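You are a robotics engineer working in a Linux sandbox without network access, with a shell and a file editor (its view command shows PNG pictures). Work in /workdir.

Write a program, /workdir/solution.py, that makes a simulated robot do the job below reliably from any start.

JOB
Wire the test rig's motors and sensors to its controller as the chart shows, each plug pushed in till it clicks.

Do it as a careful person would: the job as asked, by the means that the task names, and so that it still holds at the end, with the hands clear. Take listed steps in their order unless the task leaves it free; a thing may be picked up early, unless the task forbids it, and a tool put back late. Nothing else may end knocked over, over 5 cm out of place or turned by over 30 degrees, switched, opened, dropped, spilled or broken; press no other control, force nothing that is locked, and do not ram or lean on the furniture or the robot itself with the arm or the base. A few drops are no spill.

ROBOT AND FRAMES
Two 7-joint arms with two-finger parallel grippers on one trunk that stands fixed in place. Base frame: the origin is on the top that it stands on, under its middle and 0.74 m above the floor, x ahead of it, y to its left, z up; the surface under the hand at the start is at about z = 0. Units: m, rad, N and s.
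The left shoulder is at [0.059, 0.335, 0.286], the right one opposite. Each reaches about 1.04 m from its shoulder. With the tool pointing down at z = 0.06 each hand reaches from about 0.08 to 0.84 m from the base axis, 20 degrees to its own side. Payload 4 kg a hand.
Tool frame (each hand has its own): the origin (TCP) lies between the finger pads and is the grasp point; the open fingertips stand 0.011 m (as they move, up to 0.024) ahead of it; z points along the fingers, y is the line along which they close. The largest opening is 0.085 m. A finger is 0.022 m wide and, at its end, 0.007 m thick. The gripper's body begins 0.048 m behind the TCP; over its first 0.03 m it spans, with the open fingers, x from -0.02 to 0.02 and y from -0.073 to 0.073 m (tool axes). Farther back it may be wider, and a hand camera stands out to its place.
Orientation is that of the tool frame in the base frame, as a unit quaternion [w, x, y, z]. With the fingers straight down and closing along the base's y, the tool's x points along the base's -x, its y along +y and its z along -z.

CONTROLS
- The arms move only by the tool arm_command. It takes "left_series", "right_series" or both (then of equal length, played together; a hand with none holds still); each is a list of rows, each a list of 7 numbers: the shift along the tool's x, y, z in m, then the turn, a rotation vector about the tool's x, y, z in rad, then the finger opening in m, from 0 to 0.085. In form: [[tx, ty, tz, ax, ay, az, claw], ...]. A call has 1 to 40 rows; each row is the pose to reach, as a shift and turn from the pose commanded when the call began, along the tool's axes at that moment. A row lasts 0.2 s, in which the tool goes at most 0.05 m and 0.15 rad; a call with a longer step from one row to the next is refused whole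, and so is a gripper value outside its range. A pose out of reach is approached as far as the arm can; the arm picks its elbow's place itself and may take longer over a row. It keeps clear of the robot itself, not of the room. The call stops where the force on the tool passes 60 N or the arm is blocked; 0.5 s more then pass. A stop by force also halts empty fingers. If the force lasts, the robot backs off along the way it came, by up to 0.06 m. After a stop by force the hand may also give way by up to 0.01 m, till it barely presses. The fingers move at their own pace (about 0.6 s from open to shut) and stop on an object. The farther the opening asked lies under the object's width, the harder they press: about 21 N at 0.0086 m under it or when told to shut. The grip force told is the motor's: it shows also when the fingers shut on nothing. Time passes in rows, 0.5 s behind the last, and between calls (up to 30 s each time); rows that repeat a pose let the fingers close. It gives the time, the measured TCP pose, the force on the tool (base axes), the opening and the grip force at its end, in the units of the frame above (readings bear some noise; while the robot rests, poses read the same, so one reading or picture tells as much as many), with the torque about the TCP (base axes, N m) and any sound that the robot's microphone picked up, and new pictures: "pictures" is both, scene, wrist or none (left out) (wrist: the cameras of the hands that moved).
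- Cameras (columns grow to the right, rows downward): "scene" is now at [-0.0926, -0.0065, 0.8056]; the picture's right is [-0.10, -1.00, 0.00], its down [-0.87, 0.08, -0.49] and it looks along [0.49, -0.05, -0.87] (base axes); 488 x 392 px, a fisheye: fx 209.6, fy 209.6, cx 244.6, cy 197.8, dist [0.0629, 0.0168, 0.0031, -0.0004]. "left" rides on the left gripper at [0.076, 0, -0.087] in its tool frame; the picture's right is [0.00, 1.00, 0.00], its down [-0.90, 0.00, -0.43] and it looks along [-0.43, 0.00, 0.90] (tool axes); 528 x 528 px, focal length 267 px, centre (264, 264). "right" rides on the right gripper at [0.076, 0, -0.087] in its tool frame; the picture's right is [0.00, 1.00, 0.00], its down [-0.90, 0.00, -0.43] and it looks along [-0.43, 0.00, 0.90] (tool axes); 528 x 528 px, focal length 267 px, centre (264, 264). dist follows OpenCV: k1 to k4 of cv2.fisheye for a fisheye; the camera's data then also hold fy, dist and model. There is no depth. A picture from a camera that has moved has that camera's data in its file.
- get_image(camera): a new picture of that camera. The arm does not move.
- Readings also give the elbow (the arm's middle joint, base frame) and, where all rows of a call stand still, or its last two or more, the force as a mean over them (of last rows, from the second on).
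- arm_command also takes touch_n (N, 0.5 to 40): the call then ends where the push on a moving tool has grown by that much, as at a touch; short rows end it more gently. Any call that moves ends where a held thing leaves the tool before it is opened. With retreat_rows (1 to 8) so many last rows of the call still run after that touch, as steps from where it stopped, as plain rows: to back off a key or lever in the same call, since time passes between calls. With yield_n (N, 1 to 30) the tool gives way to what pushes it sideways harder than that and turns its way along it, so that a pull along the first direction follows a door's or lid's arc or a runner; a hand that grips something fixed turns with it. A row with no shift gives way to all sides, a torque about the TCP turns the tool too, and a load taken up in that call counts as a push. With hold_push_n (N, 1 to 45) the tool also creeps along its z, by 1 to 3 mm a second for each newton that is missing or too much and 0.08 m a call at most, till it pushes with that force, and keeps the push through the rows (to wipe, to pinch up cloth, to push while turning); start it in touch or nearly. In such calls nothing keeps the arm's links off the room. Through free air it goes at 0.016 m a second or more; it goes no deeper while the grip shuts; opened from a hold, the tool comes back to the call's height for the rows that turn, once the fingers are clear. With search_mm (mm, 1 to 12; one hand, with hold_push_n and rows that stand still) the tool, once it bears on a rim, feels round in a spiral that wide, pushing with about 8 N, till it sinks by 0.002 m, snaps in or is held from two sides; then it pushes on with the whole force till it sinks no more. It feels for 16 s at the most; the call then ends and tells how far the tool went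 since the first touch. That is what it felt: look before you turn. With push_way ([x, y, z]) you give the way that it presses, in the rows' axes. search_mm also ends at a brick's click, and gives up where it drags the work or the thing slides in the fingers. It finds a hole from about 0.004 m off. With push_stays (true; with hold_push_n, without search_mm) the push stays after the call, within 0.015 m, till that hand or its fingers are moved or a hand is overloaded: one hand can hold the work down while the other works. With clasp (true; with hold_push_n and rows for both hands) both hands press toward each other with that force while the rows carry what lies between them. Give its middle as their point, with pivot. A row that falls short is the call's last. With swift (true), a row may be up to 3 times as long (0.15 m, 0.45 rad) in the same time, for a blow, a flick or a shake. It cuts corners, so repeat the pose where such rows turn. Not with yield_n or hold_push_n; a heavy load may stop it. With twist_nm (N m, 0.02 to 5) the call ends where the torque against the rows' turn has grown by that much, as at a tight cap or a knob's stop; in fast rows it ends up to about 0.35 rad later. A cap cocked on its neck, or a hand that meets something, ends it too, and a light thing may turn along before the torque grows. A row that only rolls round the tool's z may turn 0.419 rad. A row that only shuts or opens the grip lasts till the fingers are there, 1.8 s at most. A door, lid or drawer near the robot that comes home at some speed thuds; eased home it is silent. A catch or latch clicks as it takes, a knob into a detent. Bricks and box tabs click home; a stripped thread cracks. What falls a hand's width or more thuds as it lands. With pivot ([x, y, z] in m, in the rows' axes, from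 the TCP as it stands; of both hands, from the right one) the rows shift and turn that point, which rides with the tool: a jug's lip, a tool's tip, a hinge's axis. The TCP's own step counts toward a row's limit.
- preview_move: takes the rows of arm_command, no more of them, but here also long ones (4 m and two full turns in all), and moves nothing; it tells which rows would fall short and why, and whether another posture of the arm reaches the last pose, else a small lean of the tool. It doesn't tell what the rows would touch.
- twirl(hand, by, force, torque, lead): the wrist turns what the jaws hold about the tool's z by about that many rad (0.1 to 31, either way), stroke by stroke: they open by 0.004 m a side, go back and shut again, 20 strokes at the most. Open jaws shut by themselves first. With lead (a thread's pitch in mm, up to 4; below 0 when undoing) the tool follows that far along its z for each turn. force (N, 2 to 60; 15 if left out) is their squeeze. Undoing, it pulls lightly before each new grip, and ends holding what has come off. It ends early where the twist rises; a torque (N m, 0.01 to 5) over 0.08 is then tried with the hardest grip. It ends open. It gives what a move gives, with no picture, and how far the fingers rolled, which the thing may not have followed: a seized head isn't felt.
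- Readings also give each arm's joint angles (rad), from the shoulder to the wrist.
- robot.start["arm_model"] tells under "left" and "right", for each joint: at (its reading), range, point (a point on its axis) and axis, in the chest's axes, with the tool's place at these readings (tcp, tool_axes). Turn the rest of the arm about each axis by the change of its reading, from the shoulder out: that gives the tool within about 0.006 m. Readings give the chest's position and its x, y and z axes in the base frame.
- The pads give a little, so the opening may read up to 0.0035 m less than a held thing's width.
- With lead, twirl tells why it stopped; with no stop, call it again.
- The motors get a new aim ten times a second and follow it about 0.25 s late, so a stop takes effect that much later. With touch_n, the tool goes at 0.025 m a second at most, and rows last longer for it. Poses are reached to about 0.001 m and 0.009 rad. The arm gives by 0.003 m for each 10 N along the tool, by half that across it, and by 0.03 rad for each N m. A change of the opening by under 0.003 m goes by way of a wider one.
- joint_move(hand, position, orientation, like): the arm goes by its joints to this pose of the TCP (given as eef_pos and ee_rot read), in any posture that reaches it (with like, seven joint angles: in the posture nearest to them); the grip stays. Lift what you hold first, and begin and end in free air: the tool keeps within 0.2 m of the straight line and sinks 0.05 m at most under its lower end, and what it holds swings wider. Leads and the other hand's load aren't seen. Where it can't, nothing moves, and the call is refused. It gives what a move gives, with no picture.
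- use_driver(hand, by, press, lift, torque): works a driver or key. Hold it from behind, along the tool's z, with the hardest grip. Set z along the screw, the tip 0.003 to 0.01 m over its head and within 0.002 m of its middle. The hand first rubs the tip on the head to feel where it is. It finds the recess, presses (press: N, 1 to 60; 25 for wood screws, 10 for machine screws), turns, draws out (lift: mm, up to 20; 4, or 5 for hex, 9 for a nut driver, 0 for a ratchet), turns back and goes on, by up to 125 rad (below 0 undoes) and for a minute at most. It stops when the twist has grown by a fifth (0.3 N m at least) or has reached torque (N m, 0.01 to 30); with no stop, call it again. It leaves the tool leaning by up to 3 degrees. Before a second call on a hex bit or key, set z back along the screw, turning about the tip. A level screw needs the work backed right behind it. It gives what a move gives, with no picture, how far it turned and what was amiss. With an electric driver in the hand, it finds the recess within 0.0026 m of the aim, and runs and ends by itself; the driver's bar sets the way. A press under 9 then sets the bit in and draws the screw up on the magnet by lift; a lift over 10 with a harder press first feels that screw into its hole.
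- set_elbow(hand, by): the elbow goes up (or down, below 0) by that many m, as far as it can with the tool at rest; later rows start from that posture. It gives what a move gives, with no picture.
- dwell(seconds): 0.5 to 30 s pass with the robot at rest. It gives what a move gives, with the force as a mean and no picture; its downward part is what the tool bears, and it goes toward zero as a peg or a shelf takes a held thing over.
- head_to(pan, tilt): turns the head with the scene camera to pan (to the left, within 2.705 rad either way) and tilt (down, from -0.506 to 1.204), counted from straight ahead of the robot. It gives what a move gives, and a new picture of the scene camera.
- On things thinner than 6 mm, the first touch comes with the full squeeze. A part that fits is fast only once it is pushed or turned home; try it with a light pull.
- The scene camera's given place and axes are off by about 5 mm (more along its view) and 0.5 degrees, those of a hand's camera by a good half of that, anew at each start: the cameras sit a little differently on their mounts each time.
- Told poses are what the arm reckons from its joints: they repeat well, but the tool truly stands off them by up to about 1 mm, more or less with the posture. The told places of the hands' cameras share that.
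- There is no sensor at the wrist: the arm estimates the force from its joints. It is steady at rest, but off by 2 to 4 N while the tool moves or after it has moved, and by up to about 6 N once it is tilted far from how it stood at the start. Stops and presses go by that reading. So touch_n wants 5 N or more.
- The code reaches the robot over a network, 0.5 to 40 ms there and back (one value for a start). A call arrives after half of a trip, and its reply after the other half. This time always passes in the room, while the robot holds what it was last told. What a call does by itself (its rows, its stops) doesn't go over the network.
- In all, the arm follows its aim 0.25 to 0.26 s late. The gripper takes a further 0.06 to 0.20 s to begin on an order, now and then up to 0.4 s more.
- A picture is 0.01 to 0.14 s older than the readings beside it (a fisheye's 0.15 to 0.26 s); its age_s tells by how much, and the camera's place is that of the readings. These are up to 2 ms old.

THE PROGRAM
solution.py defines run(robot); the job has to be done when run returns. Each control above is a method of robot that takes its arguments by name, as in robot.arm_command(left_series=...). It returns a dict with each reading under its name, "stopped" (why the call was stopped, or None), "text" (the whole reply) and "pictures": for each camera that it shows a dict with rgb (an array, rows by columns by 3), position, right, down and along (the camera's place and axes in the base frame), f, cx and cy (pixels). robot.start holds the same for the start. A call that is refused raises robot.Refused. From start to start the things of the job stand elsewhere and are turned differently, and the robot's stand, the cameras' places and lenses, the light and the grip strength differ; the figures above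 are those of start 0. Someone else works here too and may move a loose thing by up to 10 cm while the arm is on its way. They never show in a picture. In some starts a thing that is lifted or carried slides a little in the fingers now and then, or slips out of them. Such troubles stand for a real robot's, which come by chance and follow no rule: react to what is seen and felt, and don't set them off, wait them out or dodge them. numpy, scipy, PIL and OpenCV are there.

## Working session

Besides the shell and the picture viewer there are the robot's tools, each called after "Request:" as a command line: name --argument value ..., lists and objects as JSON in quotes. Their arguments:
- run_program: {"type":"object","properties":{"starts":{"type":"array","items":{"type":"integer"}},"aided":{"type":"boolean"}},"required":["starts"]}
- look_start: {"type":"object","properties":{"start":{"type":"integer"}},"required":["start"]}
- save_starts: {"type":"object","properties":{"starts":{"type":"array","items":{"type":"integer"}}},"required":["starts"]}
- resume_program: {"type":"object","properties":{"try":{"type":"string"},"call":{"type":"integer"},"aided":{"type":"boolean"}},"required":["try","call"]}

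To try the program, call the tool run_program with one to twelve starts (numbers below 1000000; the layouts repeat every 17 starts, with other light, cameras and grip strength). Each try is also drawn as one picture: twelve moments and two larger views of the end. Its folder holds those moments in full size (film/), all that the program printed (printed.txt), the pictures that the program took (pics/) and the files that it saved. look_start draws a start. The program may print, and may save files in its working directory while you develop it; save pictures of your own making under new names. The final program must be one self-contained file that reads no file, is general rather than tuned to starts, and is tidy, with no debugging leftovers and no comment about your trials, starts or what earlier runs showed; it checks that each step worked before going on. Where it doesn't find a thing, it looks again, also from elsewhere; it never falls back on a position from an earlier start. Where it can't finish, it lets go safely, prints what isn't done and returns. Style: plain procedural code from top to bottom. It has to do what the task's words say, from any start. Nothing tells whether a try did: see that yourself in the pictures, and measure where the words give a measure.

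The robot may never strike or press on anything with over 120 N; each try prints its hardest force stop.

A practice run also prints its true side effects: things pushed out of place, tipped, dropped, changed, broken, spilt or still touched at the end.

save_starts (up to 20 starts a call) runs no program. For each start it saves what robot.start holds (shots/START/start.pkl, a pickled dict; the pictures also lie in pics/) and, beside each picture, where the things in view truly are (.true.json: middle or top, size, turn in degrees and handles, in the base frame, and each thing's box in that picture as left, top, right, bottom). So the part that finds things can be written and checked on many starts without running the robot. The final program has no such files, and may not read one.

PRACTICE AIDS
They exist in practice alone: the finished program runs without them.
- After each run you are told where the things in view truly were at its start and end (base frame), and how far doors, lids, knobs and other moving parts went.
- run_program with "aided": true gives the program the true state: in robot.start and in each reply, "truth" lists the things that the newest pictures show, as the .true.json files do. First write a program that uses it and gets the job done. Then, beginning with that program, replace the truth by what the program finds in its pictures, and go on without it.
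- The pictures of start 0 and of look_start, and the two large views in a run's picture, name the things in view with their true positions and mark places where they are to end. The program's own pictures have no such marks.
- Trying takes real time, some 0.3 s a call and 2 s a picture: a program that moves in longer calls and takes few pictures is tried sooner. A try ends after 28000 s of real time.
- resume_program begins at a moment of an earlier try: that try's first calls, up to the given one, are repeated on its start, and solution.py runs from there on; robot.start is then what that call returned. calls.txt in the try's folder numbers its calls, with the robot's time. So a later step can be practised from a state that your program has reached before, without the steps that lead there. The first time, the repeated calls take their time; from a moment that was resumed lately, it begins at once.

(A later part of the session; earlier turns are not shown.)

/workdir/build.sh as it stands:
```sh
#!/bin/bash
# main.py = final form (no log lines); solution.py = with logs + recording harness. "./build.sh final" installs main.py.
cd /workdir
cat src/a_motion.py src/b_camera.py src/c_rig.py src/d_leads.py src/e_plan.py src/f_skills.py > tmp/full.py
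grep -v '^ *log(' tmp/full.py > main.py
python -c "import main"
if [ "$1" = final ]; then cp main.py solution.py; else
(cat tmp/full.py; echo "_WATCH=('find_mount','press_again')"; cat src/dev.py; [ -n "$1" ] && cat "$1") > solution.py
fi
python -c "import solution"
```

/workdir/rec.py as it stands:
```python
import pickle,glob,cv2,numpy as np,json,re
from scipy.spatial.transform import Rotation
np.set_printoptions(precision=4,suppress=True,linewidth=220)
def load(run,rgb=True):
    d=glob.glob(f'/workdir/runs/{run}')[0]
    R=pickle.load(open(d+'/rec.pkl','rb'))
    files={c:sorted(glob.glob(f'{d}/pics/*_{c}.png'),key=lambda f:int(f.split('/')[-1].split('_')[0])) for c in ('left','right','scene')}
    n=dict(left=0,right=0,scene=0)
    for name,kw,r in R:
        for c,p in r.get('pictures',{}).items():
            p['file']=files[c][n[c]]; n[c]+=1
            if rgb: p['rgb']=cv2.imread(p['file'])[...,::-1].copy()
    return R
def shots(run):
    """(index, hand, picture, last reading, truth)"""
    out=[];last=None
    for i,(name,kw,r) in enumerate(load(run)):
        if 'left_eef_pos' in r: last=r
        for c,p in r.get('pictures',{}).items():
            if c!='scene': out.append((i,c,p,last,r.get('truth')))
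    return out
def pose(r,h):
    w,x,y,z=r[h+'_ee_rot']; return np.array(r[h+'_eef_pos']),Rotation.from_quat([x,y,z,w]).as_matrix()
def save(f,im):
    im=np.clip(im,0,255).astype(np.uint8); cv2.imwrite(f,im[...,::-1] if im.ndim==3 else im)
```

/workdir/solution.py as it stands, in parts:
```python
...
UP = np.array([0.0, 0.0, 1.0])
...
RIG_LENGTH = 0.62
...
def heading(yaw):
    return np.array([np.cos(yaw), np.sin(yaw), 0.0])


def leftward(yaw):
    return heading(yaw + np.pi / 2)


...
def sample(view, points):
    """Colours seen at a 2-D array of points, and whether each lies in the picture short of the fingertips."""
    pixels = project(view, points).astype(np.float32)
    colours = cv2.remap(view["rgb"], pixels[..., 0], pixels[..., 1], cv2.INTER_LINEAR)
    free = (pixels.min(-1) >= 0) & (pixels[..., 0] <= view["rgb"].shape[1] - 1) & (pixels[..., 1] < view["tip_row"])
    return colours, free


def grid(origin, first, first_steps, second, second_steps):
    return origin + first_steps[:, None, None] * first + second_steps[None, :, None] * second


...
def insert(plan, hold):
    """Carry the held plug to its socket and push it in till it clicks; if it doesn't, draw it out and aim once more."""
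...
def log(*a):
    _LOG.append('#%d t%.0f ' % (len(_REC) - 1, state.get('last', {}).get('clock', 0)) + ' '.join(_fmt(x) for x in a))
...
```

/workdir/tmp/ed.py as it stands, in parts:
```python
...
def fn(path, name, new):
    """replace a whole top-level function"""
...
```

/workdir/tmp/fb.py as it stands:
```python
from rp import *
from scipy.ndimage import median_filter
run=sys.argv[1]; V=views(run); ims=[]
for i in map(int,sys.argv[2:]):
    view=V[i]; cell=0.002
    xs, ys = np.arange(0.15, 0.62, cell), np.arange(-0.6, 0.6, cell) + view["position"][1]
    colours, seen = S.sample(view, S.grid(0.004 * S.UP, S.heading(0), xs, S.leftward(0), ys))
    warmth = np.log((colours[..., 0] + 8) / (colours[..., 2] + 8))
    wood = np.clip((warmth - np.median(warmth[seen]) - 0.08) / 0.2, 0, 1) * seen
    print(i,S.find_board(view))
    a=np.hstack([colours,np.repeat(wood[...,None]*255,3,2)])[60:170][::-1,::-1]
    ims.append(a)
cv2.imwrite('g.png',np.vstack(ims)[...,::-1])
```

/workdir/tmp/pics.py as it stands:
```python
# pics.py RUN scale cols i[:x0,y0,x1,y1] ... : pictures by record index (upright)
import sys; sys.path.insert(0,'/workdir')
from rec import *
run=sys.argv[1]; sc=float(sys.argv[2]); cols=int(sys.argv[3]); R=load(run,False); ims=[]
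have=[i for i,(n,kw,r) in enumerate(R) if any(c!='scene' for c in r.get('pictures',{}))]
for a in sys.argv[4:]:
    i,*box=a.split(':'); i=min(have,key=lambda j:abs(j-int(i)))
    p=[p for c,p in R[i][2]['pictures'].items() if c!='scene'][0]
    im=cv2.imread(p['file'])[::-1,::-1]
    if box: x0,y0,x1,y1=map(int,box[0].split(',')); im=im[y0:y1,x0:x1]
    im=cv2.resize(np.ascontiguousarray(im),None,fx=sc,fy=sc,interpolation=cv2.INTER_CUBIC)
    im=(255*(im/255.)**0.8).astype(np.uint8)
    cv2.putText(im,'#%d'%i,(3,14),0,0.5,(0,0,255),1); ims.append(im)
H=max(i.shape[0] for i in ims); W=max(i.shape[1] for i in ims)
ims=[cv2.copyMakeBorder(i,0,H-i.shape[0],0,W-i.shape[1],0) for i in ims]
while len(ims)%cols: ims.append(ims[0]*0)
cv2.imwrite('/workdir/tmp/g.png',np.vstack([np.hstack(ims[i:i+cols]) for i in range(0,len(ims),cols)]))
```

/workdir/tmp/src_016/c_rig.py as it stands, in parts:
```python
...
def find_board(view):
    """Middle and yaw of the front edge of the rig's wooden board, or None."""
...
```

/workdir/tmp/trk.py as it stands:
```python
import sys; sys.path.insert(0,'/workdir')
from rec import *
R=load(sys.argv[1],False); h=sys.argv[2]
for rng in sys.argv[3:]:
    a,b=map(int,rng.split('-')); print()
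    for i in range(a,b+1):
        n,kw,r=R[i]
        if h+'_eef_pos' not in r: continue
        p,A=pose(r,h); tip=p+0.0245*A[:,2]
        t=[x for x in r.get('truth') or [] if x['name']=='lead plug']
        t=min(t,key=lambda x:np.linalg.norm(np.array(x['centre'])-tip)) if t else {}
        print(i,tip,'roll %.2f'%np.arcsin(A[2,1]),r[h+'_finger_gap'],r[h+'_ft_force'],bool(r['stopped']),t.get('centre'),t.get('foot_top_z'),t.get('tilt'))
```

```bash
cd /workdir/tmp; cat > fbtest.py <<'E'
import sys; sys.path.insert(0,'/workdir')
import pickle,numpy as np,cv2
import solution as S
from solution import *
def fb(view,darkmin=0.0,mode=0):
    cell = 0.002
    xs, ys = np.arange(0.15, 0.62, cell), np.arange(-0.6, 0.6, cell) + view["position"][1]
    colours, seen = sample(view, grid(0.004 * UP, heading(0), xs, leftward(0), ys))
    table = np.median(colours[seen], 0)
    if mode==0:
        warmth = np.log((colours[..., 0] + 8) / (colours[..., 2] + 8))
    else:
        lifted = colours + darkmin*table
        warmth = np.log(lifted[..., 0] / lifted[..., 2])
    wood = np.clip((warmth - np.median(warmth[seen]) - 0.08*(1 if mode==0 else TH)) / (0.2*(1 if mode==0 else TH)), 0, 1) * seen
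    if mode==0 and darkmin: wood*=colours[...,0]>darkmin*table[0]
    wood = cv2.GaussianBlur(wood.astype(np.float32), (0, 0), 0.7)
    columns = np.arange(len(ys))
    best = (0.0, None, None)
    for slope in np.arange(-0.4, 0.4, 0.004):
        rows = np.arange(len(xs))[:, None] + slope * (columns - len(ys) / 2)
        level = cv2.remap(wood, np.tile(columns, (len(xs), 1)).astype(np.float32), rows.astype(np.float32), cv2.INTER_LINEAR)
        totals = level.sum(1)
        rise = totals[5:] - 2 * totals[2:-3] - totals[1:-4] - totals[:-5]
        if rise.max() > best[0]:
            best = (rise.max(), slope, rise.argmax() + 5, level)
    if best[0] * cell < 0.1 * RIG_LENGTH:
        return 'weak'
    _, slope, at, level = best
    along = np.flatnonzero(median_filter(level[at - 2:at + 3].max(0), 3) > 0.4)
    along = along[abs(along - np.median(along)) * cell < 0.8 * RIG_LENGTH]
    ends = along[[0, -1]]
    L=np.ptp(ends) * cell * np.hypot(1, slope) - RIG_LENGTH
    if abs(L) > 0.04:
        return 'len%.0f'%(L*1000)
    x = xs[0] + cell * (at - 3 + slope * (ends.mean() - len(ys) / 2))
    return {"middle": np.array([x, ys[0] + cell * ends.mean(), 0.0]), "yaw": -np.arctan(slope),'L':L,'s':best[0]*cell}
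D=pickle.load(open('fbset.pkl','rb'))
TH=0.8
for args in eval(sys.argv[1]):
    E=[];bad=[]
    for run,i,v,t in D:
        b=fb(dict(v,rgb=v['rgb'].astype(np.float32)),*args)
        if isinstance(b,str): bad.append('%s#%d:%s'%(run[1:3]+'_'+run[9:],i,b)); continue
        yaw=np.radians(t['yaw']+90); d=b['middle']-np.array(t['centre'])*[1,1,0]
        e=[d@heading(yaw)*1000+60,d@leftward(yaw)*1000,np.degrees(b['yaw']-yaw),b['L']*1000,b['s']*1000]; E.append(e)
        if abs(e[0])>8 or abs(e[1])>8 or abs(e[2])>1.6: bad.append('%s#%d:%s'%(run[1:3]+'_'+run[9:],i,np.round(e).astype(int)))
    E=np.array(E); print(args,len(E),'of',len(D),np.round(np.percentile(E,[0,5,50,95,100],axis=0).T,1).tolist()); print('   ',' '.join(bad))
E
time python fbtest.py "[(0,0),(0.3,0),(0.2,1)]"
```

```text
(0, 0) 303 of 314 [[-2.6, -2.1, 0.0, 3.0, 5.0], [-5.5, -3.6, -0.1, 4.1, 7.7], [-0.9, -0.7, -0.0, 0.4, 0.5], [2.0, 4.3, 8.0, 10.0, 20.5], [66.4, 132.6, 156.5, 179.7, 202.3]]
    16_24#12:weak 16_24#14:weak 19_44#14:weak 19_44#16:weak 19_46#14:len43 19_46#16:len43 19_46#18:len45 19_46#20:len-46 19_46#45:len303 19_48#184:weak 19_48#195:len276
(0.3, 0) 306 of 314 [[-2.6, -2.1, 0.0, 3.0, 5.0], [-5.5, -3.4, -0.1, 4.1, 7.7], [-0.9, -0.7, -0.0, 0.4, 0.5], [2.0, 4.3, 8.0, 10.0, 10.6], [68.0, 132.7, 156.7, 180.9, 202.3]]
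    16_24#12:weak 16_24#14:weak 19_44#14:weak 19_44#16:weak 19_46#20:len-64 19_46#45:len301 19_48#184:weak 19_48#195:len276
(0.2, 1) 304 of 314 [[-4.0, -2.1, -0.0, 2.8, 3.6], [-50.3, -3.4, 0.0, 4.2, 7.0], [-1.0, -0.7, -0.1, 0.4, 0.5], [-23.5, 4.3, 8.0, 10.1, 28.5], [65.8, 137.5, 162.3, 190.1, 211.3]]
    16_24#12:weak 16_24#14:weak 19_44#14:weak 19_44#16:weak 19_46#14:len43 19_46#16:len45 19_46#18:len45 19_46#20:[ -2 -50  -1 -24 108] 19_46#38:[ -1  -8  -1  29 158] 19_46#45:len301 19_48#184:weak 19_48#195:len276
real	6m57.483s
user	6m37.267s
sys	1m1.445s
```

```bash
cd /workdir/tmp; python fb.py 019_start44 14 16 18 2>/dev/null; cp g.png g1.png; python fb.py 019_start48 184 195 2>/dev/null; cp g.png g2.png; python fb.py 016_start24 12 14 16 2>/dev/null; python -c "
import cv2,numpy as np
cv2.imwrite('g.png',np.vstack([cv2.imread(f) for f in ('g1.png','g2.png','g.png')]))"
```

```text
14 None
16 None
18 {'middle': array([ 0.3511, -0.0945,  0.    ]), 'yaw': np.float64(0.015998634876343207)}
184 None
195 None
12 None
14 None
16 {'middle': array([ 0.332 , -0.0969,  0.    ]), 'yaw': np.float64(-3.3306690738754696e-16)}
```

View /workdir/tmp/g.png

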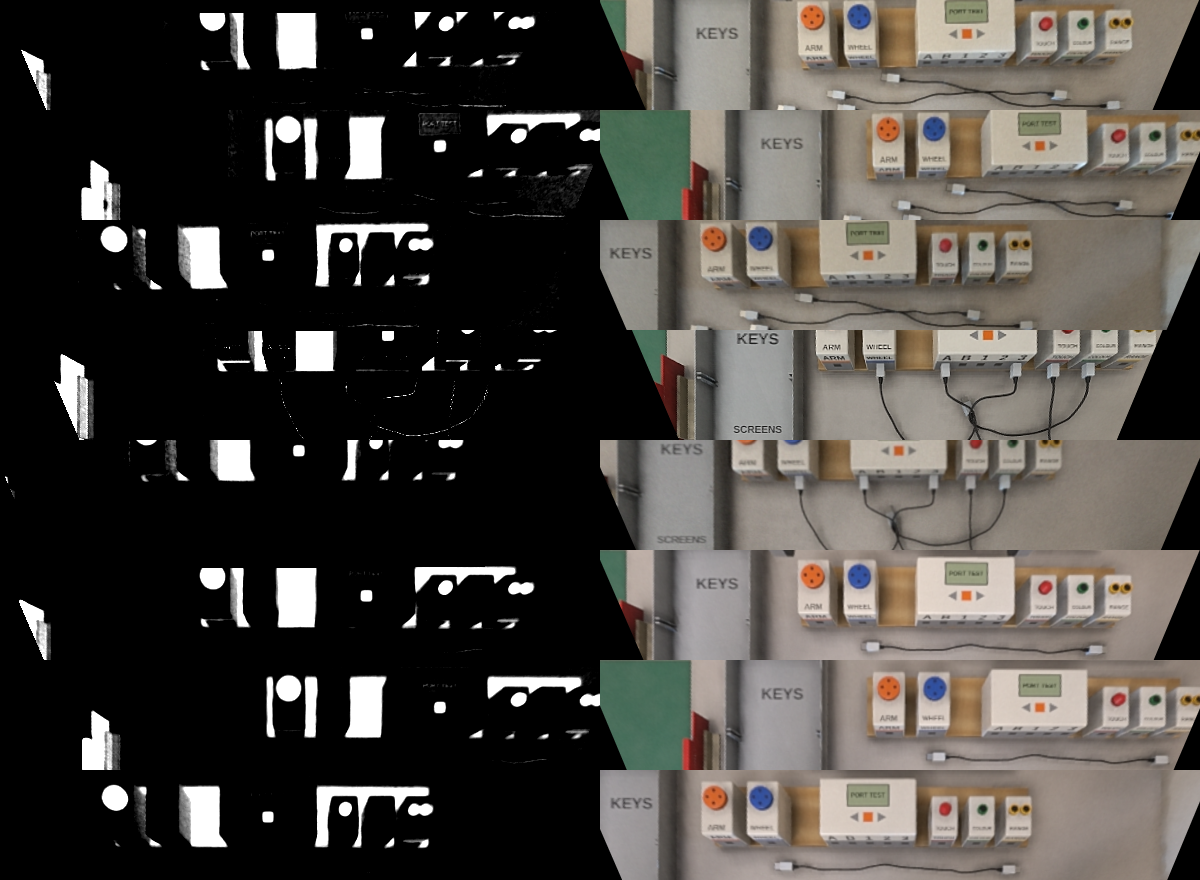

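```bash
cd /workdir/tmp; cat > e30.py <<'E'
from ed import *
fn('c_rig.py','find_board','''def find_board(view):
    """Middle and yaw of the front edge of the rig's wooden board, or None."""
    cell = 0.002
    xs, ys = np.arange(0.15, 0.62, cell), np.arange(-0.6, 0.6, cell) + view["position"][1]
    colours, seen = sample(view, grid(0.004 * UP, heading(0), xs, leftward(0), ys))
    warmth = np.log((colours[..., 0] + 8) / (colours[..., 2] + 8))
    lit = seen & (colours[..., 0] > 0.3 * np.median(colours[seen, 0]))
    wood = np.clip((warmth - np.median(warmth[seen]) - 0.08) / 0.2, 0, 1) * lit
    wood = cv2.GaussianBlur(wood.astype(np.float32), (0, 0), 0.7)
    rows, columns = np.indices(wood.shape, np.float32)
    best = (0.0,)
    for slope in np.arange(-0.4, 0.4, 0.004, np.float32):
        level = cv2.remap(wood, columns, rows + slope * (columns - len(ys) / 2), cv2.INTER_LINEAR)
        share = cv2.blur(level, (int(RIG_LENGTH / cell), 1), borderType=cv2.BORDER_CONSTANT)
        rise = share[5:] - 2 * share[2:-3] - share[1:-4] - share[:-5]
        if rise.max() > best[0]:
            best = (rise.max(), float(slope), *np.unravel_index(rise.argmax(), rise.shape), level)
    if best[0] < 0.1:
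        return None
    _, slope, edge, middle, level = best
    along = np.flatnonzero(median_filter(level[edge + 3:edge + 8].max(0), 3) > 0.4)
    ends = along[abs(along - middle) * cell < 0.6 * RIG_LENGTH][[0, -1]]
    if abs(np.ptp(ends) * cell * np.hypot(1, slope) - RIG_LENGTH) > 0.03:
        return None
    x = xs[0] + cell * (edge + 2 + slope * (ends.mean() - len(ys) / 2))
    return {"middle": np.array([x, ys[0] + cell * ends.mean(), 0.0]), "yaw": -np.arctan(slope)}
''')
E
cat ed.py; cp -r ../src src_019; python e30.py; cd ..; ./build.sh; cd tmp; cat > fbtest2.py <<'E'
import sys; sys.path.insert(0,'/workdir')
import pickle,numpy as np,cv2
from solution import *
D=pickle.load(open('fbset.pkl','rb'))
E=[];bad=[]
for run,i,v,t in D:
    b=find_board(dict(v,rgb=v['rgb'].astype(np.float32)))
    if b is None: bad.append('%s#%d:None'%(run[1:3]+'_'+run[9:],i)); continue
    yaw=np.radians(t['yaw']+90); d=b['middle']-np.array(t['centre'])*[1,1,0]
    e=[d@heading(yaw)*1000+60,d@leftward(yaw)*1000,np.degrees(b['yaw']-yaw)]; E.append(e)
    if abs(e[0])>8 or abs(e[1])>8 or abs(e[2])>1.6: bad.append('%s#%d:%s'%(run[1:3]+'_'+run[9:],i,np.round(e).astype(int)))
E=np.array(E); print(len(E),'of',len(D),np.round(np.percentile(E,[0,5,50,95,100],axis=0).T,1).tolist()); print('   ',' '.join(bad))
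E
time python fbtest2.py
```

```text
def sub(path, old, new):
    path='/workdir/src/'+path
    s=open(path).read()
    assert s.count(old)==1, (path, old[:70], s.count(old))
    open(path,'w').write(s.replace(old,new))
def fn(path, name, new):
    """replace a whole top-level function"""
    import re
    path='/workdir/src/'+path
    s=open(path).read()
    a=s.index('\ndef %s('%name)+1
    m=re.search(r'\n\n\n(?=def |# -----)',s[a:])
    b=a+m.start()+1 if m else len(s)
    open(path,'w').write(s[:a]+new.strip('\n')+'\n'+s[b:] if new.strip() else s[:a]+s[b+2:])
312 of 314 [[-4.0, -2.1, 0.0, 3.0, 3.7], [-5.5, -3.3, -0.1, 4.1, 7.7], [-1.0, -0.7, -0.1, 0.4, 0.5]]
    19_44#16:None 19_46#20:None
real	2m7.461s
user	2m5.651s
sys	0m20.451s
```

```bash
cd /workdir; python tmp/lg.py 019_start37 | cut -c1-330
```

```text
REFUSED joint_move it found no way there; nothing moved
#30 insert left [.321 -.208] -1.66 p .08 r .1 s -.202 c -.65 T | gap 0.0156 tips 0.0047 | gap 0.0156 | p1.54F | s.74 | ok
#58 shift right [.338 .194] 1.30 by:boot p .18 r . s -.068 c 1.20 T [.293 .194] 1.62 | tot [25.1 25.1] .67 -. | cl .33 | gap 0.0027 tips 0.0065
#72 insert right [.295 .192] 1.72 p .08 r . s -.068 c .4 T | tot [28.0 28.0] .99 . | cl .357 | p-1.33T | ok
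#93 shift right [.346 .324] 1.28 p .18 r -.33 s .184 c 1.36 T [.286 .369] 1.63 | gap 0.0163 tips 0.0076
#110 insert right [.287 .355] 1.62 p .08 r . s .184 c 1.61 T | mouth [.71 -4.0] | rim 13.2 | s5.1 | p1.29T | ok
#135 insert left [.261 -.095] -1.34 p .08 r . s .065 c .4 T | tot [8.2 18.4] 1.62 -. | cl .67 | fit 3.8 -.04 3.5 | carry stopped [.318 .066 .093] .015 [-2.40 -6.7 -2.40] | FAIL
#155 insert left [.25 -.073] -1.06 p .08 r . s .065 c .4 T | tot [6.8 13.3] 7.0 . | cl 1.40
#161 shift left [.25 -.072] -1.07 by:boot p .08 r . s .065 c 1.07 T [.295 -.087] -1.23 | tot [5.6 13.1] 7.1 . | cl .4 | gap 0.0084 tips 0.0062
#175 insert left [.276 -.068] -.59 p .08 r . s .065 c . T | tot [4.4 10.8] 5.8 . | gap 0.0133 tips 0.0047 | righting 1 T | cl .161 | gap 0.0080 tips 0.0031 | carry stopped [.273 .001 .057] .008 [-2.70 -4.5 -.6] | *thud*
#212 shift left [.173 -.019] -.6 p .08 r . s .065 c 1.14 F [.278 .025] -.81 | board [-81.8 5.0] 19.2 | tot [1.63 7.3] 10.6 . | cl .4 | gap 0.0133 tips 0.0067 | righting -1 T | cl .4 | gap 0.0084 tips 0.0061 | carry stopped [.15 -.003 .032] .008 [.5 -1.70 .5] | *pop* | empty -.202 T .001 .001
#246 shift left [.183 -.122 .002] -.397 by:cable p . r . s .065 c 1.02 F [.216 -.181] -1.27 | tot [0. 9.4] 12.0 . | tot [3.9 4.9] 2.68 . | gap 0.0023 tips 0.0004 | fit 3.0 -.02 3.9 | p-.84F | p-.445]g | fit 3.0 -.06 3.8 | p-.69F | p-.036]g
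#291 insert left [.238 -.151] .211 p .08 r . s -.202 c . T | tot [1.50 2.90] 3.6 . | tot [4.1 5.6] 2.64 . | p-1.30T | ok
#315 shift left [.252 .029 .002] -1.57 by:cable p . r . s .065 c 4.7 F [.24 -.09] -1.19 | tot [.149 .329] 3.1 2.84 | cl .67 | gap 0.0027 tips 0.0030 | carry stopped [.256 .047 .032] .003 [2. -2.90 1.70]
#330 shift left [.27 -.158] -1.48 by:boot p .08 r .22 s .065 c 1.34 F [.21 -.143] -1.86 | tot [.148 1.24] 2.19 2.84 | gap 0.0000 tips 0.0063
#342 shift left [.258 .045 .002] -1.69 by:cable p . r . s .065 c 2.77 F [.249 -.083] -1.19 | tot [.315 1.34] 2.08 2.84 | gap 0.0030 tips 0.0002
#357 shift left [.259 -.079] -1.18 by:boot p .08 r . s .065 c .95 F [.244 -.019] -1.00 | tot [2.29 3.6] 1.04 2.84 | gap 0.0076 tips 0.0042
#371 shift left [.244 -.016] -.86 p .08 r . s .065 c .68 F [.274 .074] -.306 | tot [2.29 3.7] 1.40 2.84 | *thud*
#397 shift left [.293 .027] -.363 p .08 r . s .065 c .79 F [.278 .087] -.181 | tot [2.29 2.37] 1.32 2.84
#411 insert left [.288 .066] . p .08 r . s .065 c .045 T | tot [1.83 3.8] 1.56 2.84 | cl 1.07 | fit 2.00 .2 3.9 | fit -.8 -.1 3.4 | rim 9.6 | s2.24 | p-.72T | ok
#435 insert left [.198 -.115] -1.72 p .08 r . s -.136 c 3.0 T | p.087T | ok
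#458 shift right [.242 .282] 1.39 p .08 r . s -.035 c .59 F [.272 .177] .88 | tot [.98 18.0] .82 1.47
#474 shift right [.287 .264] 1.04 p .08 r . s -.035 c .56 F [.242 .264] 1.40 | tot [.61 8.6] 1.73 -.
#488 insert right [.268 .185] .438 p .08 r . s -.035 c .205 T | tot [4.1 7.9] .79 1.47 | cl .4 | p.238T | ok
#514 insert left [.133 -.175] -1.95 p .08 r . s -.266 c 5.5 T | p-.311T | ok
#539 insert right [.171 .153] 1.43 p .08 r . s -.002 c .062 T | tot [17.9 19.5] .498 . | p-.009T | ok
#563 insert right [.261 .26] 1.18 p .08 r . s .264 c 6.1 T | rim 11.3 | s3.7 | p3.3F | s-2.06 | ok
#588 insert left [.16 -.057] -1.47 p .08 r . s .031 c .321 T | tot [] 12.0 . | cl .4 | fit 2.40 .12 3.8 | rim 11.6 | s4.1 | p1.96F | s-1.10 | p-1.00F | s-3.9 | p-3.6F | second push | mouth [-0. 8.] | rim 9.7 | s1.23 | p.315F | s-3.3 | ok
```

```bash
cd /workdir; grep -nE '^#(17[5-9]|1[89][0-9]|20[0-9]|21[0-9]|22[0-9]|23[0-9]) ' runs/019_start37/log.txt | cut -c1-260; python tmp/trk.py 019_start37 left 188-204; python tmp/pics.py 019_start37 0.8 3 134 154 174 178 186 203
```

```text
86:#175 t338 PLAN insert left {at:[ 0.2755 -0.0684  0.0065] yaw:-0.5890 sure:0.9192} p 0.0800 r 0.0000 socket 0.0648 cost 0.0000 True None
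87:#177 t344 close look {at:[ 0.2744 -0.0725  0.0065] yaw:-0.7240 sure:0.9620} 0.0000
88:#180 t348 gap 0.0133 tips 0.0047
89:#181 t348 righting 1 True
90:#186 t353 close look {at:[ 0.276  -0.071   0.0065] yaw:-0.6640 sure:0.9613 by:boot} 0.1607
91:#192 t360 gap 0.0080 tips 0.0031
92:#193 arm_command stopped=stopped in row 20 (left hand): the force on the tool changed by as much as was asked; the commanded pose now lies on the row's line, as far along as the tool got | stopped in row 20 (left hand): the force on the tool changed by as m
93:#193 t365 carry stopped [0.2727 0.0011 0.0568] 0.0080 [-2.7 -4.5 -0.6]
94:#200 arm_command stopped=None | heard: thud
95:#201 t375 board [-81.773    4.9886] 19.1688
96:#210 t390 empty 0.2640 False -0.0010 0.0028
97:#210 t390 empty 0.0648 False -0.0015 0.0027
98:#210 t390 empty 0.0314 False -0.0015 0.0029
99:#210 t390 empty 0.0648 False -0.0005 0.0024
100:#210 t390 empty 0.0314 False -0.0005 0.0029
101:#210 t390 empty -0.0015 False -0.0005 0.0024
102:#210 t390 empty -0.0345 False -0.0005 0.0025
103:#210 t390 empty -0.1361 False -0.0005 0.0020
104:#210 t390 empty -0.0345 False -0.0010 0.0025
105:#210 t390 empty -0.1361 False -0.0010 0.0023
106:#210 t390 empty -0.2660 False -0.0010 0.0020
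107:#210 t390 survey 7 of 7
108:#210 t390 totals [1.6302 7.2609] 10.6241 0.0000
109:#212 t398 PLAN shift left {at:[ 0.1727 -0.0195  0.0065] yaw:-0.6040 sure:0.8982} p 0.0800 r 0.0000 socket 0.0648 cost 1.1405 False {at:[0.2777 0.0255 0.0065] yaw:-0.8085}
110:#214 t402 close look {at:[ 0.1758 -0.0208  0.0065] yaw:-0.6490 sure:0.9491} 0.4000
111:#217 t406 gap 0.0133 tips 0.0067
112:#218 t406 righting -1 True
113:#223 t412 close look {at:[ 0.1827 -0.0228  0.0065] yaw:-0.6040 sure:0.9812 by:boot} 0.4000
114:#226 t417 gap 0.0084 tips 0.0061
115:#227 arm_command stopped=stopped in row 3 (left hand): the force on the tool changed by as much as was asked; the commanded pose now lies on the row's line, as far along as the tool got | stopped in row 3 (left hand): the force on the tool changed by as mu
116:#227 t419 carry stopped [ 0.1501 -0.0025  0.0317] 0.0084 [ 0.5 -1.7  0.5]
117:#233 arm_command stopped=None | heard: pop

188 [ 0.2554 -0.0553  0.0226] roll -0.22 0.0141 [0.4, -2.3, 0.2] False [0.277, -0.071, 0.01] [0.0, 0.02] 90
189 [ 0.2566 -0.0542  0.0212] roll -0.21 0.0141 [0.0, -1.9, 0.2] False [0.277, -0.071, 0.01] [0.0, 0.02] 90
190 [ 0.2549 -0.0561  0.0222] roll -0.23 0.0141 [0.0, -1.6, 0.1] False [0.277, -0.071, 0.01] [0.0, 0.02] 90
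191 [ 0.2554 -0.0543  0.0029] roll -0.22 0.0141 [1.2, 0.6, 1.6] False [0.275, -0.071, 0.011] [-0.001, 0.023] 95
192 [ 0.2555 -0.0544  0.0031] roll -0.22 0.008 [0.3, -0.8, 0.1] False [0.277, -0.07, 0.011] [-0.001, 0.023] 96
193 [0.2787 0.0121 0.0357] roll 0.53 0.008 [-2.7, -4.5, -0.6] True [0.299, -0.005, 0.042] [0.032, 0.051] 92
194 [ 0.2693 -0.0142  0.0346] roll 0.54 0.008 [-3.5, 0.8, -1.7] False [0.29, -0.031, 0.04] [0.031, 0.05] 91
195 [ 0.2699 -0.0148  0.0078] roll 0.54 0.008 [-0.6, -1.4, -2.3] False [0.29, -0.032, 0.013] [0.004, 0.023] 91
196 [ 0.27   -0.0148  0.0079] roll 0.54 0.0141 [-1.0, -1.3, -2.1] False [0.292, -0.027, 0.01] [0.0, 0.02] 90
197 [ 0.2696 -0.0141  0.0278] roll 0.54 0.0141 [-3.0, -0.8, -2.1] False [0.29, -0.023, 0.015] [-0.004, 0.034] 65
198 [ 0.2699 -0.0148  0.0993] roll 0.54 0.0141 [-4.1, -2.6, -4.7] False [0.289, -0.017, 0.082] [0.062, 0.103] 57
199 [ 0.2714 -0.0171  0.147 ] roll 0.53 0.0148 [1.0, -6.0, -7.9] False [0.292, -0.026, 0.134] [0.118, 0.15] 65
200 [0.2398 0.0116 0.328 ] roll 0.01 0.0847 [-1.0, -1.8, -2.1] False [0.316, -0.031, 0.036] [0.029, 0.043] 89
202 [0.5659 0.2394 0.5607] roll -0.00 0.0847 [-1.3, -0.2, -2.5] False [0.348, 0.217, 0.036] [0.029, 0.043] 91
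203 [0.5661 0.2395 0.5603] roll -0.00 0.0847 [-2.3, -3.2, 0.5] False [0.348, 0.217, 0.036] [0.029, 0.043] 91
```

View /workdir/tmp/g.png

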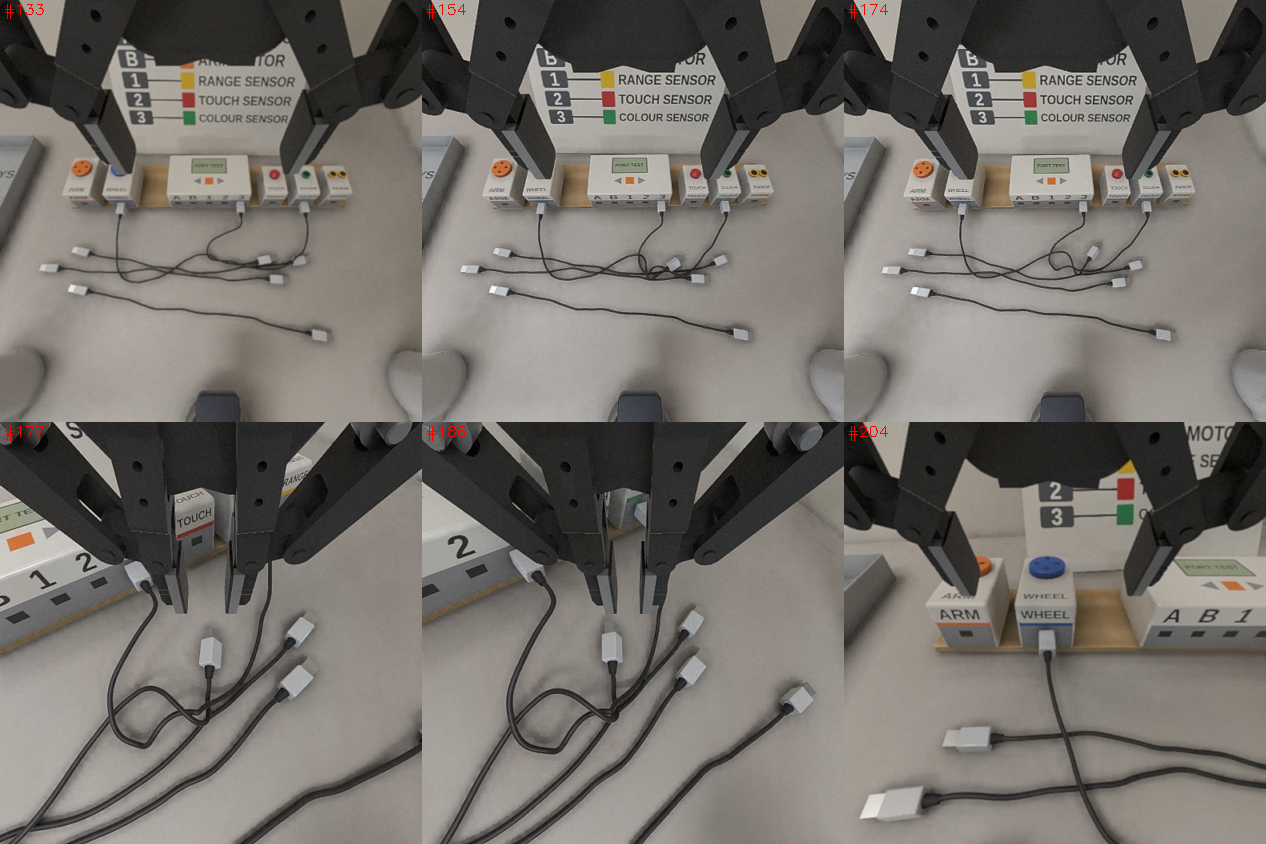

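```bash
cd /workdir; for s in 38 42 44 48; do echo == $s; python tmp/lg.py 019_start$s | cut -c1-300; done
```

```text
== 38
#29 insert left [.269 -.071] -1.37 p .08 r . s -.2 c .51 T | p-.88T | ok
#54 shift right [.226 .182 .002] 1.53 by:cable p . r . s -.066 c 2.40 T [.25 .172] 1.71 | tot [4.2 13.0] .72 . | cl 1.12
#60 insert right [.236 .277] 1.39 p .08 r . s -.066 c 2.55 T | tot [4.3 17.1] .73 -. | cl 1.09
#66 shift right [.23 -.016 .002] 1.85 by:cable p . r . s -.066 c 2.80 T [.236 .232] 1.57 | tot [4.3 17.0] .76 . | cl 2.79
#72 shift right [.225 .184 .002] 1.54 by:cable p . r . s -.066 c 2.89 T [.251 .128] 1.67 | tot [4.5 17.1] .7 . | cl 1.00
#78 insert right [.236 .278] 1.39 p .08 r . s -.066 c 3.3 T | tot [4.6 17.1] .66 . | cl 1.09
#96 shift right [.236 .277] 1.39 by:boot p .08 r . s -.066 c 3.4 T [.266 .247] 1.21 | tot [4.7 17.1] .77 . | cl 1.21 | gap 0.0013 tips 0.0080
#111 shift right [.236 .278] 1.39 by:boot p .08 r . s -.066 c 1.78 T [.267 .248] 1.22 | tot [4.8 17.1] .73 -. | cl .271 | gap 0.0081 tips 0.0045
#128 insert right [.266 .245] 1.19 p .08 r . s -.066 c . T | tot [5.6 17.2] .73 . | cl .53 | p1.56T | ok
#152 shift right [.301 .237 .002] 1.50 by:cable p . r . s .185 c .81 T [.245 .309] 1.85 | gap 0.0031 tips 0.0009
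#166 insert right [.245 .308] 1.92 p .08 r . s .185 c .062 T | p.78T | ok
#188 insert left [.287 -.075] -1.21 p .08 r .22 s .066 c .123 T | tot [24.5 25.0] .75 . | gap 0.0161 tips 0.0055 | gap 0.0156 | rim 9.5 | s4.1 | p.312F | s-.69 | ok
#211 insert left [.255 -.162] -1.39 p .08 r . s -.135 c 2.84 T | p-.79T | ok
#233 insert right [.209 .278] 1.59 p .08 r . s -.034 c .125 T | tot [24.9 24.9] .86 . | cl 1.18
#239 shift right [.211 .279] 1.54 by:boot p .08 r . s -.034 c .92 T [.241 .234] 1.14 | tot [28.8 28.8] .91 . | cl .304 | gap 0.0036 tips 0.0053
#253 shift right [.187 .145 .002] 1.15 by:cable p . r . s -.034 c 1.49 T [.228 .181] 1.57 | tot [28.7 28.7] 1.09 . | gap 0.0031 tips 0.0004 | carry stopped [.222 .07 .049] .003 [2.40 4.3 1.70]
#272 insert right [.214 .23] 1.18 p .08 r . s -.034 c .098 T | board [-.493 -14.4] -3.4 | tot [28.8 28.8] .94 . | cl 1.08
#278 shift right [.214 .23] 1.13 by:boot p .08 r . s -.034 c .88 T [.229 .17] .91 | tot [28.7 28.7] .98 . | cl .196 | gap 0.0031 tips 0.0047 | carry stopped [.204 .196 .034] .003 [.6 1. .5]
#299 insert right [.217 .234] 1.09 p .08 r . s -.034 c .89 T | tot [28.9 28.9] .89 . | cl 1.06 | p-.148T | ok
#322 insert left [.144 -.067] -1.54 p .08 r . s -.265 c 5.8 T | cl .295 | fit 2.40 -.14 3.4 | fit -.8 -.1 3.1 | p-.015F | s-5.7 | p-3.6F | s-10.4 | p1.06F | second push | mouth [10.5 -.038] | p-1.F | s-8.6 | ok
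#355 insert right [.131 .16] 1.62 p .08 r . s -. c .089 T | board [8.1 -1.31] -.79 | tot [18.8 25.1] .64 . | mouth [3.5 .494] | p.21T | ok
#376 insert right [.19 .383] 1.43 p .18 r .22 s .265 c 7.4 T | gap 0.0161 tips 0.0064 | gap 0.0161 | mouth [-4.7 -2.41] | s1.64 | p1.54F | s-2.85 | ok | *out of reach*(row 2: joint 4 at its end (1 is at the shoulder); short by 0.017 m an
#403 insert left [.199 -.026] -1.54 p .08 r . s .033 c .4 T | tot [] .72 . | cl .4 | gap 0.0161 tips 0.0067 | *left the tool* | carry stopped [.199 -.023 .033] .016 [-1. .3 2.70] | gap 0.0161 | FAIL
#421 shift left [.2 -.028] -1.57 p .08 r . s .033 c .87 T [.245 .002] -1.29 | tot [] .65 . | cl .93 | gap 0.0172 tips 0.0050
#433 shift left [.2 -.028] -1.54 by:boot p .08 r . s .033 c 1.04 T [.245 .002] -1.28 | tot [] .54 . | cl .4 | gap 0.0083 tips 0.0049
#450 insert left [.246 .006] -1.25 p .08 r . s .033 c . T | tot [] .7 . | fit .6 .1 3.8 | mouth [4.0 1.00] | p-.296T | ok
== 42
#29 insert right [.323 .193] 1.66 p .08 r -.1 s .186 c -.065 T | gap 0.0156 tips 0.0050 | p1.19F | s.087 | ok
#55 shift left [.346 -.228] -1.25 p .3 r .42 s .067 c 1.39 T [.286 -.228] -1.61 | tot [25.0 25.0] .76 . | gap 0.0161 tips 0.0101
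#69 insert left [.287 -.227] -1.45 p .08 r . s .067 c . T | tot [27.4 28.9] .81 . | p1.20T | ok
#94 insert left [.314 -.321] -1.53 p .08 r .1 s -.198 c .243 T | gap 0.0156 tips 0.0042 | carry stopped [.297 -.299 .092] . [.5 -1.60 -.9] | *left the tool* | gap 0.0000 | FAIL
#113 shift left [.307 -.32] -1.56 p .08 r . s -.198 c .78 T [.292 -.365] -1.64
#128 insert left [.293 -.365] -1.63 p .08 r .1 s -.198 c .485 T | no reach insert left [.293 -.365] yaw:-1.63 sure:.94} .08 . left hand ..(row 1: joint 4 at its end (1 is at the shoulder); | gap 0.0156 tips 0.0052 | p1.02T | ok
#153 insert right [.309 .106] 1.36 p .08 r . s -.065 c . T | tot [7.1 19.8] .76 -. | p.189T | ok
#177 insert left [.253 -.331] -1.57 p .08 r . s -.133 c 3.1 T | p.473T | ok
#202 insert right [.273 .122] 1.47 p .08 r . s -.032 c .161 T | tot [4.0 24.6] 1.18 . | cl .205 | fit 6.4 .06 2.92 | p.057T | ok
#229 insert left [.211 -.319] -1.53 p .08 r . s -.264 c 5.5 T | cl .267 | p.174T | ok
#251 insert right [.194 .035] 1.57 p .08 r . s .002 c .375 T | tot [25.2 25.2] .58 . | cl .33 | rim 12.9 | s4.2 | p-.415T | ok
#276 insert right [.239 .227] 1.33 p .08 r . s .266 c 7.2 T | p.072T | ok
#301 insert left [.235 -.17] -1.66 p .08 r . s .034 c .375 T | tot [] .7 . | cl .67 | fit 8.6 -.04 3.4 | *left the tool* | rim 7.5 | FAIL
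#331 shift left [.256 .057 .002] -1.85 by:cable p . r . s .034 c 3.8 T [.326 .055] -1.29 | 0/1 | tot [] 1.80 . | cl .78 | gap 0.0036 tips 0.0003
#356 shift left [.267 -.013] -1.06 by:boot p .08 r . s .034 c .78 T [.207 .002] -1.75 | board [-11.2 -15.5] 17.4 | tot [] 2.77 . | cl .179 | gap 0.0079 tips 0.0049
#370 insert left [.225 -.015] -1.10 p .08 r . s .034 c . T | tot [] 2.46 . | cl 1.00
#375 shift left [.225 -.014] -1.10 by:boot p .08 r . s .034 c .6 T [.165 -.029] -1.70 | tot [] 2.40 . | gap 0.0077 tips 0.0042
#398 insert left [.167 -.027] -1.63 p .08 r . s .034 c . T | tot [] 2.42 . | fit .6 .28 3.6 | unfit hold .281 | cl .267 | fit 2.60 .28 3.3 | p-.51T | ok
== 44
REFUSED joint_move it found no way there; nothing moved | REFUSED joint_move it found no way there; nothing moved
#34 insert left [.28 -.398] -1.54 p .18 r . s -.201 c -.51 T | p.7T | ok
#57 shift right [.285 -.085 .002] .96 by:cable p . r . s -.067 c 5.4 T [.271 -.02] .79 | tot [24.6 24.8] .88 . | cl 2.01 | NO PLAN
#65 shift right [.285 -.084 .002] .97 by:cable p . r . s -.067 c 6.5 T [.271 -.02] .79 | tot [28.8 28.8] .85 -. | tot [28.7 28.7] .95 -. | cl 2.23 | gap 0.0036 tips 0.0026
#90 insert left [.28 -.028] .57 p .08 r . s -.067 c .339 T | tot [28.6 28.6] .77 . | cl .4 | fit 2.80 -.04 3.2 | p.401F | s-3.9 | ok
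#116 shift right [.296 .132] 1.48 by:boot p .08 r -.22 s .184 c 1.57 T [.221 .222] 1.81 | gap 0.0000 tips 0.0079
#129 insert right [.299 .132] 1.45 p .08 r -.22 s .184 c .78 T | gap 0.0161 tips 0.0063 | gap 0.0161 | rim 11.2 | s4.6 | p3.1F | s-.379 | ok
#153 insert left [.291 -.271] -1.25 p .08 r . s .065 c . T | tot [13.8 25.0] .73 . | p-.411T | ok
#177 insert left [.152 -.183] -2.07 p .08 r . s -.136 c 3.0 T | p.099T | ok
#200 insert right [.231 .126] 1.34 p .08 r . s -.034 c .2 T | tot [4.9 25.0] .69 . | cl .2 | p.276T | ok
#222 insert right [.137 .201] 1.57 p .08 r . s .265 c 4.9 T | p-.298T | ok
#245 insert left [.125 -.172] -1.74 p .08 r . s .032 c . T | tot [25.2 25.2] .61 . | mouth [0. 4.5] | rim 13.2 | s4.9 | p.101T | ok
#271 insert left [.189 -.308] -1.63 p .3 r . s -.266 c 8.2 T | p.329T | ok
#296 shift right [.205 .015] 1.42 by:boot p .08 r . s -.001 c 1.10 T [.16 -.] 1.90 | tot [] .63 . | cl .4 | gap 0.0041 tips 0.0067 | carry stopped [.19 -.032 .057] .004 [4.5 3.4 -.9]
#312 insert right [.209 -.006] 1.34 p .08 r . s -.001 c .4 T | tot [] .64 . | cl 1.40
#318 shift right [.21 -.006] 1.28 by:boot p .08 r . s -.001 c .96 T [.165 -.021] 1.71 | tot [] .84 . | cl .4 | gap 0.0067 tips 0.0058 | *left the tool* | carry stopped [.195 -.061 .033] . [1.50 1.40 -.2]
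#333 insert right [.221 -.009] 1.21 p .08 r . s -.001 c .99 T | tot [] .72 . | p-1.26T | ok
== 48
REFUSED joint_move it found no way there; nothing moved | REFUSED joint_move it found no way there; nothing moved
#31 insert left [.326 -.248] -1.78 p .08 r . s -.203 c .003 T | cl .67 | p-.009T | ok
#54 shift right [.367 .178] 1.48 p .3 r -.33 s -.069 c 1.07 T [.322 .178] 1.68 | tot [24.8 24.8] .86 . | gap 0.0160 tips 0.0098
#71 insert right [.321 .177] 1.66 p .08 r . s -.069 c . T | tot [28.5 28.5] 1.02 . | p.63T | ok
#92 insert right [.308 .045] 1.28 p .08 r . s .182 c 1.08 T | p-1.02T | ok
#115 insert left [.286 -.185] -1.37 p .08 r . s .062 c .4 T | tot [22.9 23.6] .88 . | cl .67 | p.58T | ok
#139 insert left [.277 -.287] -1.43 p .08 r . s -.138 c 2.13 T | cl .267 | fit 2.80 .04 3.8 | p-.71T | ok
#165 shift left [.266 -.019 .002] .69 by:cable p . r . s -.036 c 1.97 T [.315 .024] .88 | tot [19.4 24.5] 1.17 . | gap 0.0029 tips 0.0010
#188 shift right [.135 .094] 1.66 by:boot p .08 r . s -.036 c .59 F [.18 .109] 1.49 | 4/5 | 4/5 | 4/5 | 4/5 | tot [0. .082] 12.0 12.0 | cl none
#199 insert left [.324 .025] .74 p .08 r . s -.036 c .67 T | 4/5 | 4/5 | tot [28.1 28.1] 1.46 -. | cl none
#209 shift left [.331 .019] .303 by:boot p .08 r . s -.036 c 1.07 T [.316 .079] .85 | 4/5 | 4/5 | tot [28.5 28.5] 1.27 . | cl none
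#222 shift right [.138 .057 .002] 1.68 by:cable p . r . s -.036 c .92 F [.179 .109] 1.52 | 4/5 | 4/5 | 4/5 | 4/5 | tot [0. .086] 12.0 12.0 | gap 0.0032 tips 0.0004
#250 shift right [.254 -.015 .002] .466 by:cable p . r . s -.036 c 1.31 T [.302 .095] 1.09 | 4/5 | 4/5 | tot [28.5 28.5] 1.11 . | gap 0.0023 tips 0.0004
#264 insert left [.327 -.] -.77 p .08 r . s -.036 c .241 T | tot [27.9 27.9] 1.78 . | cl 1.40 | gap 0.0164 tips 0.0051
#276 insert left [.324 -.004] -.74 p .08 r . s -.036 c 1.06 T | tot [27.8 27.8] 1.95 . | cl 1.31 | gap 0.0164 tips 0.0071
#288 shift left [.324 -.007] -.73 by:boot p .08 r . s -.036 c 1.16 T [.324 -.082] -.334 | tot [27.9 27.9] 1.83 . | cl .4 | gap 0.0081 tips 0.0062 | *left the tool* | carry stopped [.285 -.006 .054] . [.9 -2.10 -2.40]
#302 insert left [.308 -.022] -.95 p .08 r . s -.036 c .295 T | tot [27.8 27.8] 1.91 . | cl 1.33 | gap 0.0156 tips 0.0047 | gap 0.0156 | p-.107T | ok
#325 insert right [.132 .204] 2.01 p .08 r . s .262 c 5.1 T | p-.368T | ok
#349 insert left [.185 -.071] -1.68 p .08 r . s .029 c .054 T | tot [24.3 25.0] .69 . | cl .49 | p-.382T | ok
#370 insert left [.235 -.18] -1.53 p .08 r . s -.268 c 8.6 T | cl .329 | p.241T | ok
#392 insert right [.229 .093] 1.62 p .08 r . s -.003 c . T | tot [] .61 . | p-.434T | ok
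```

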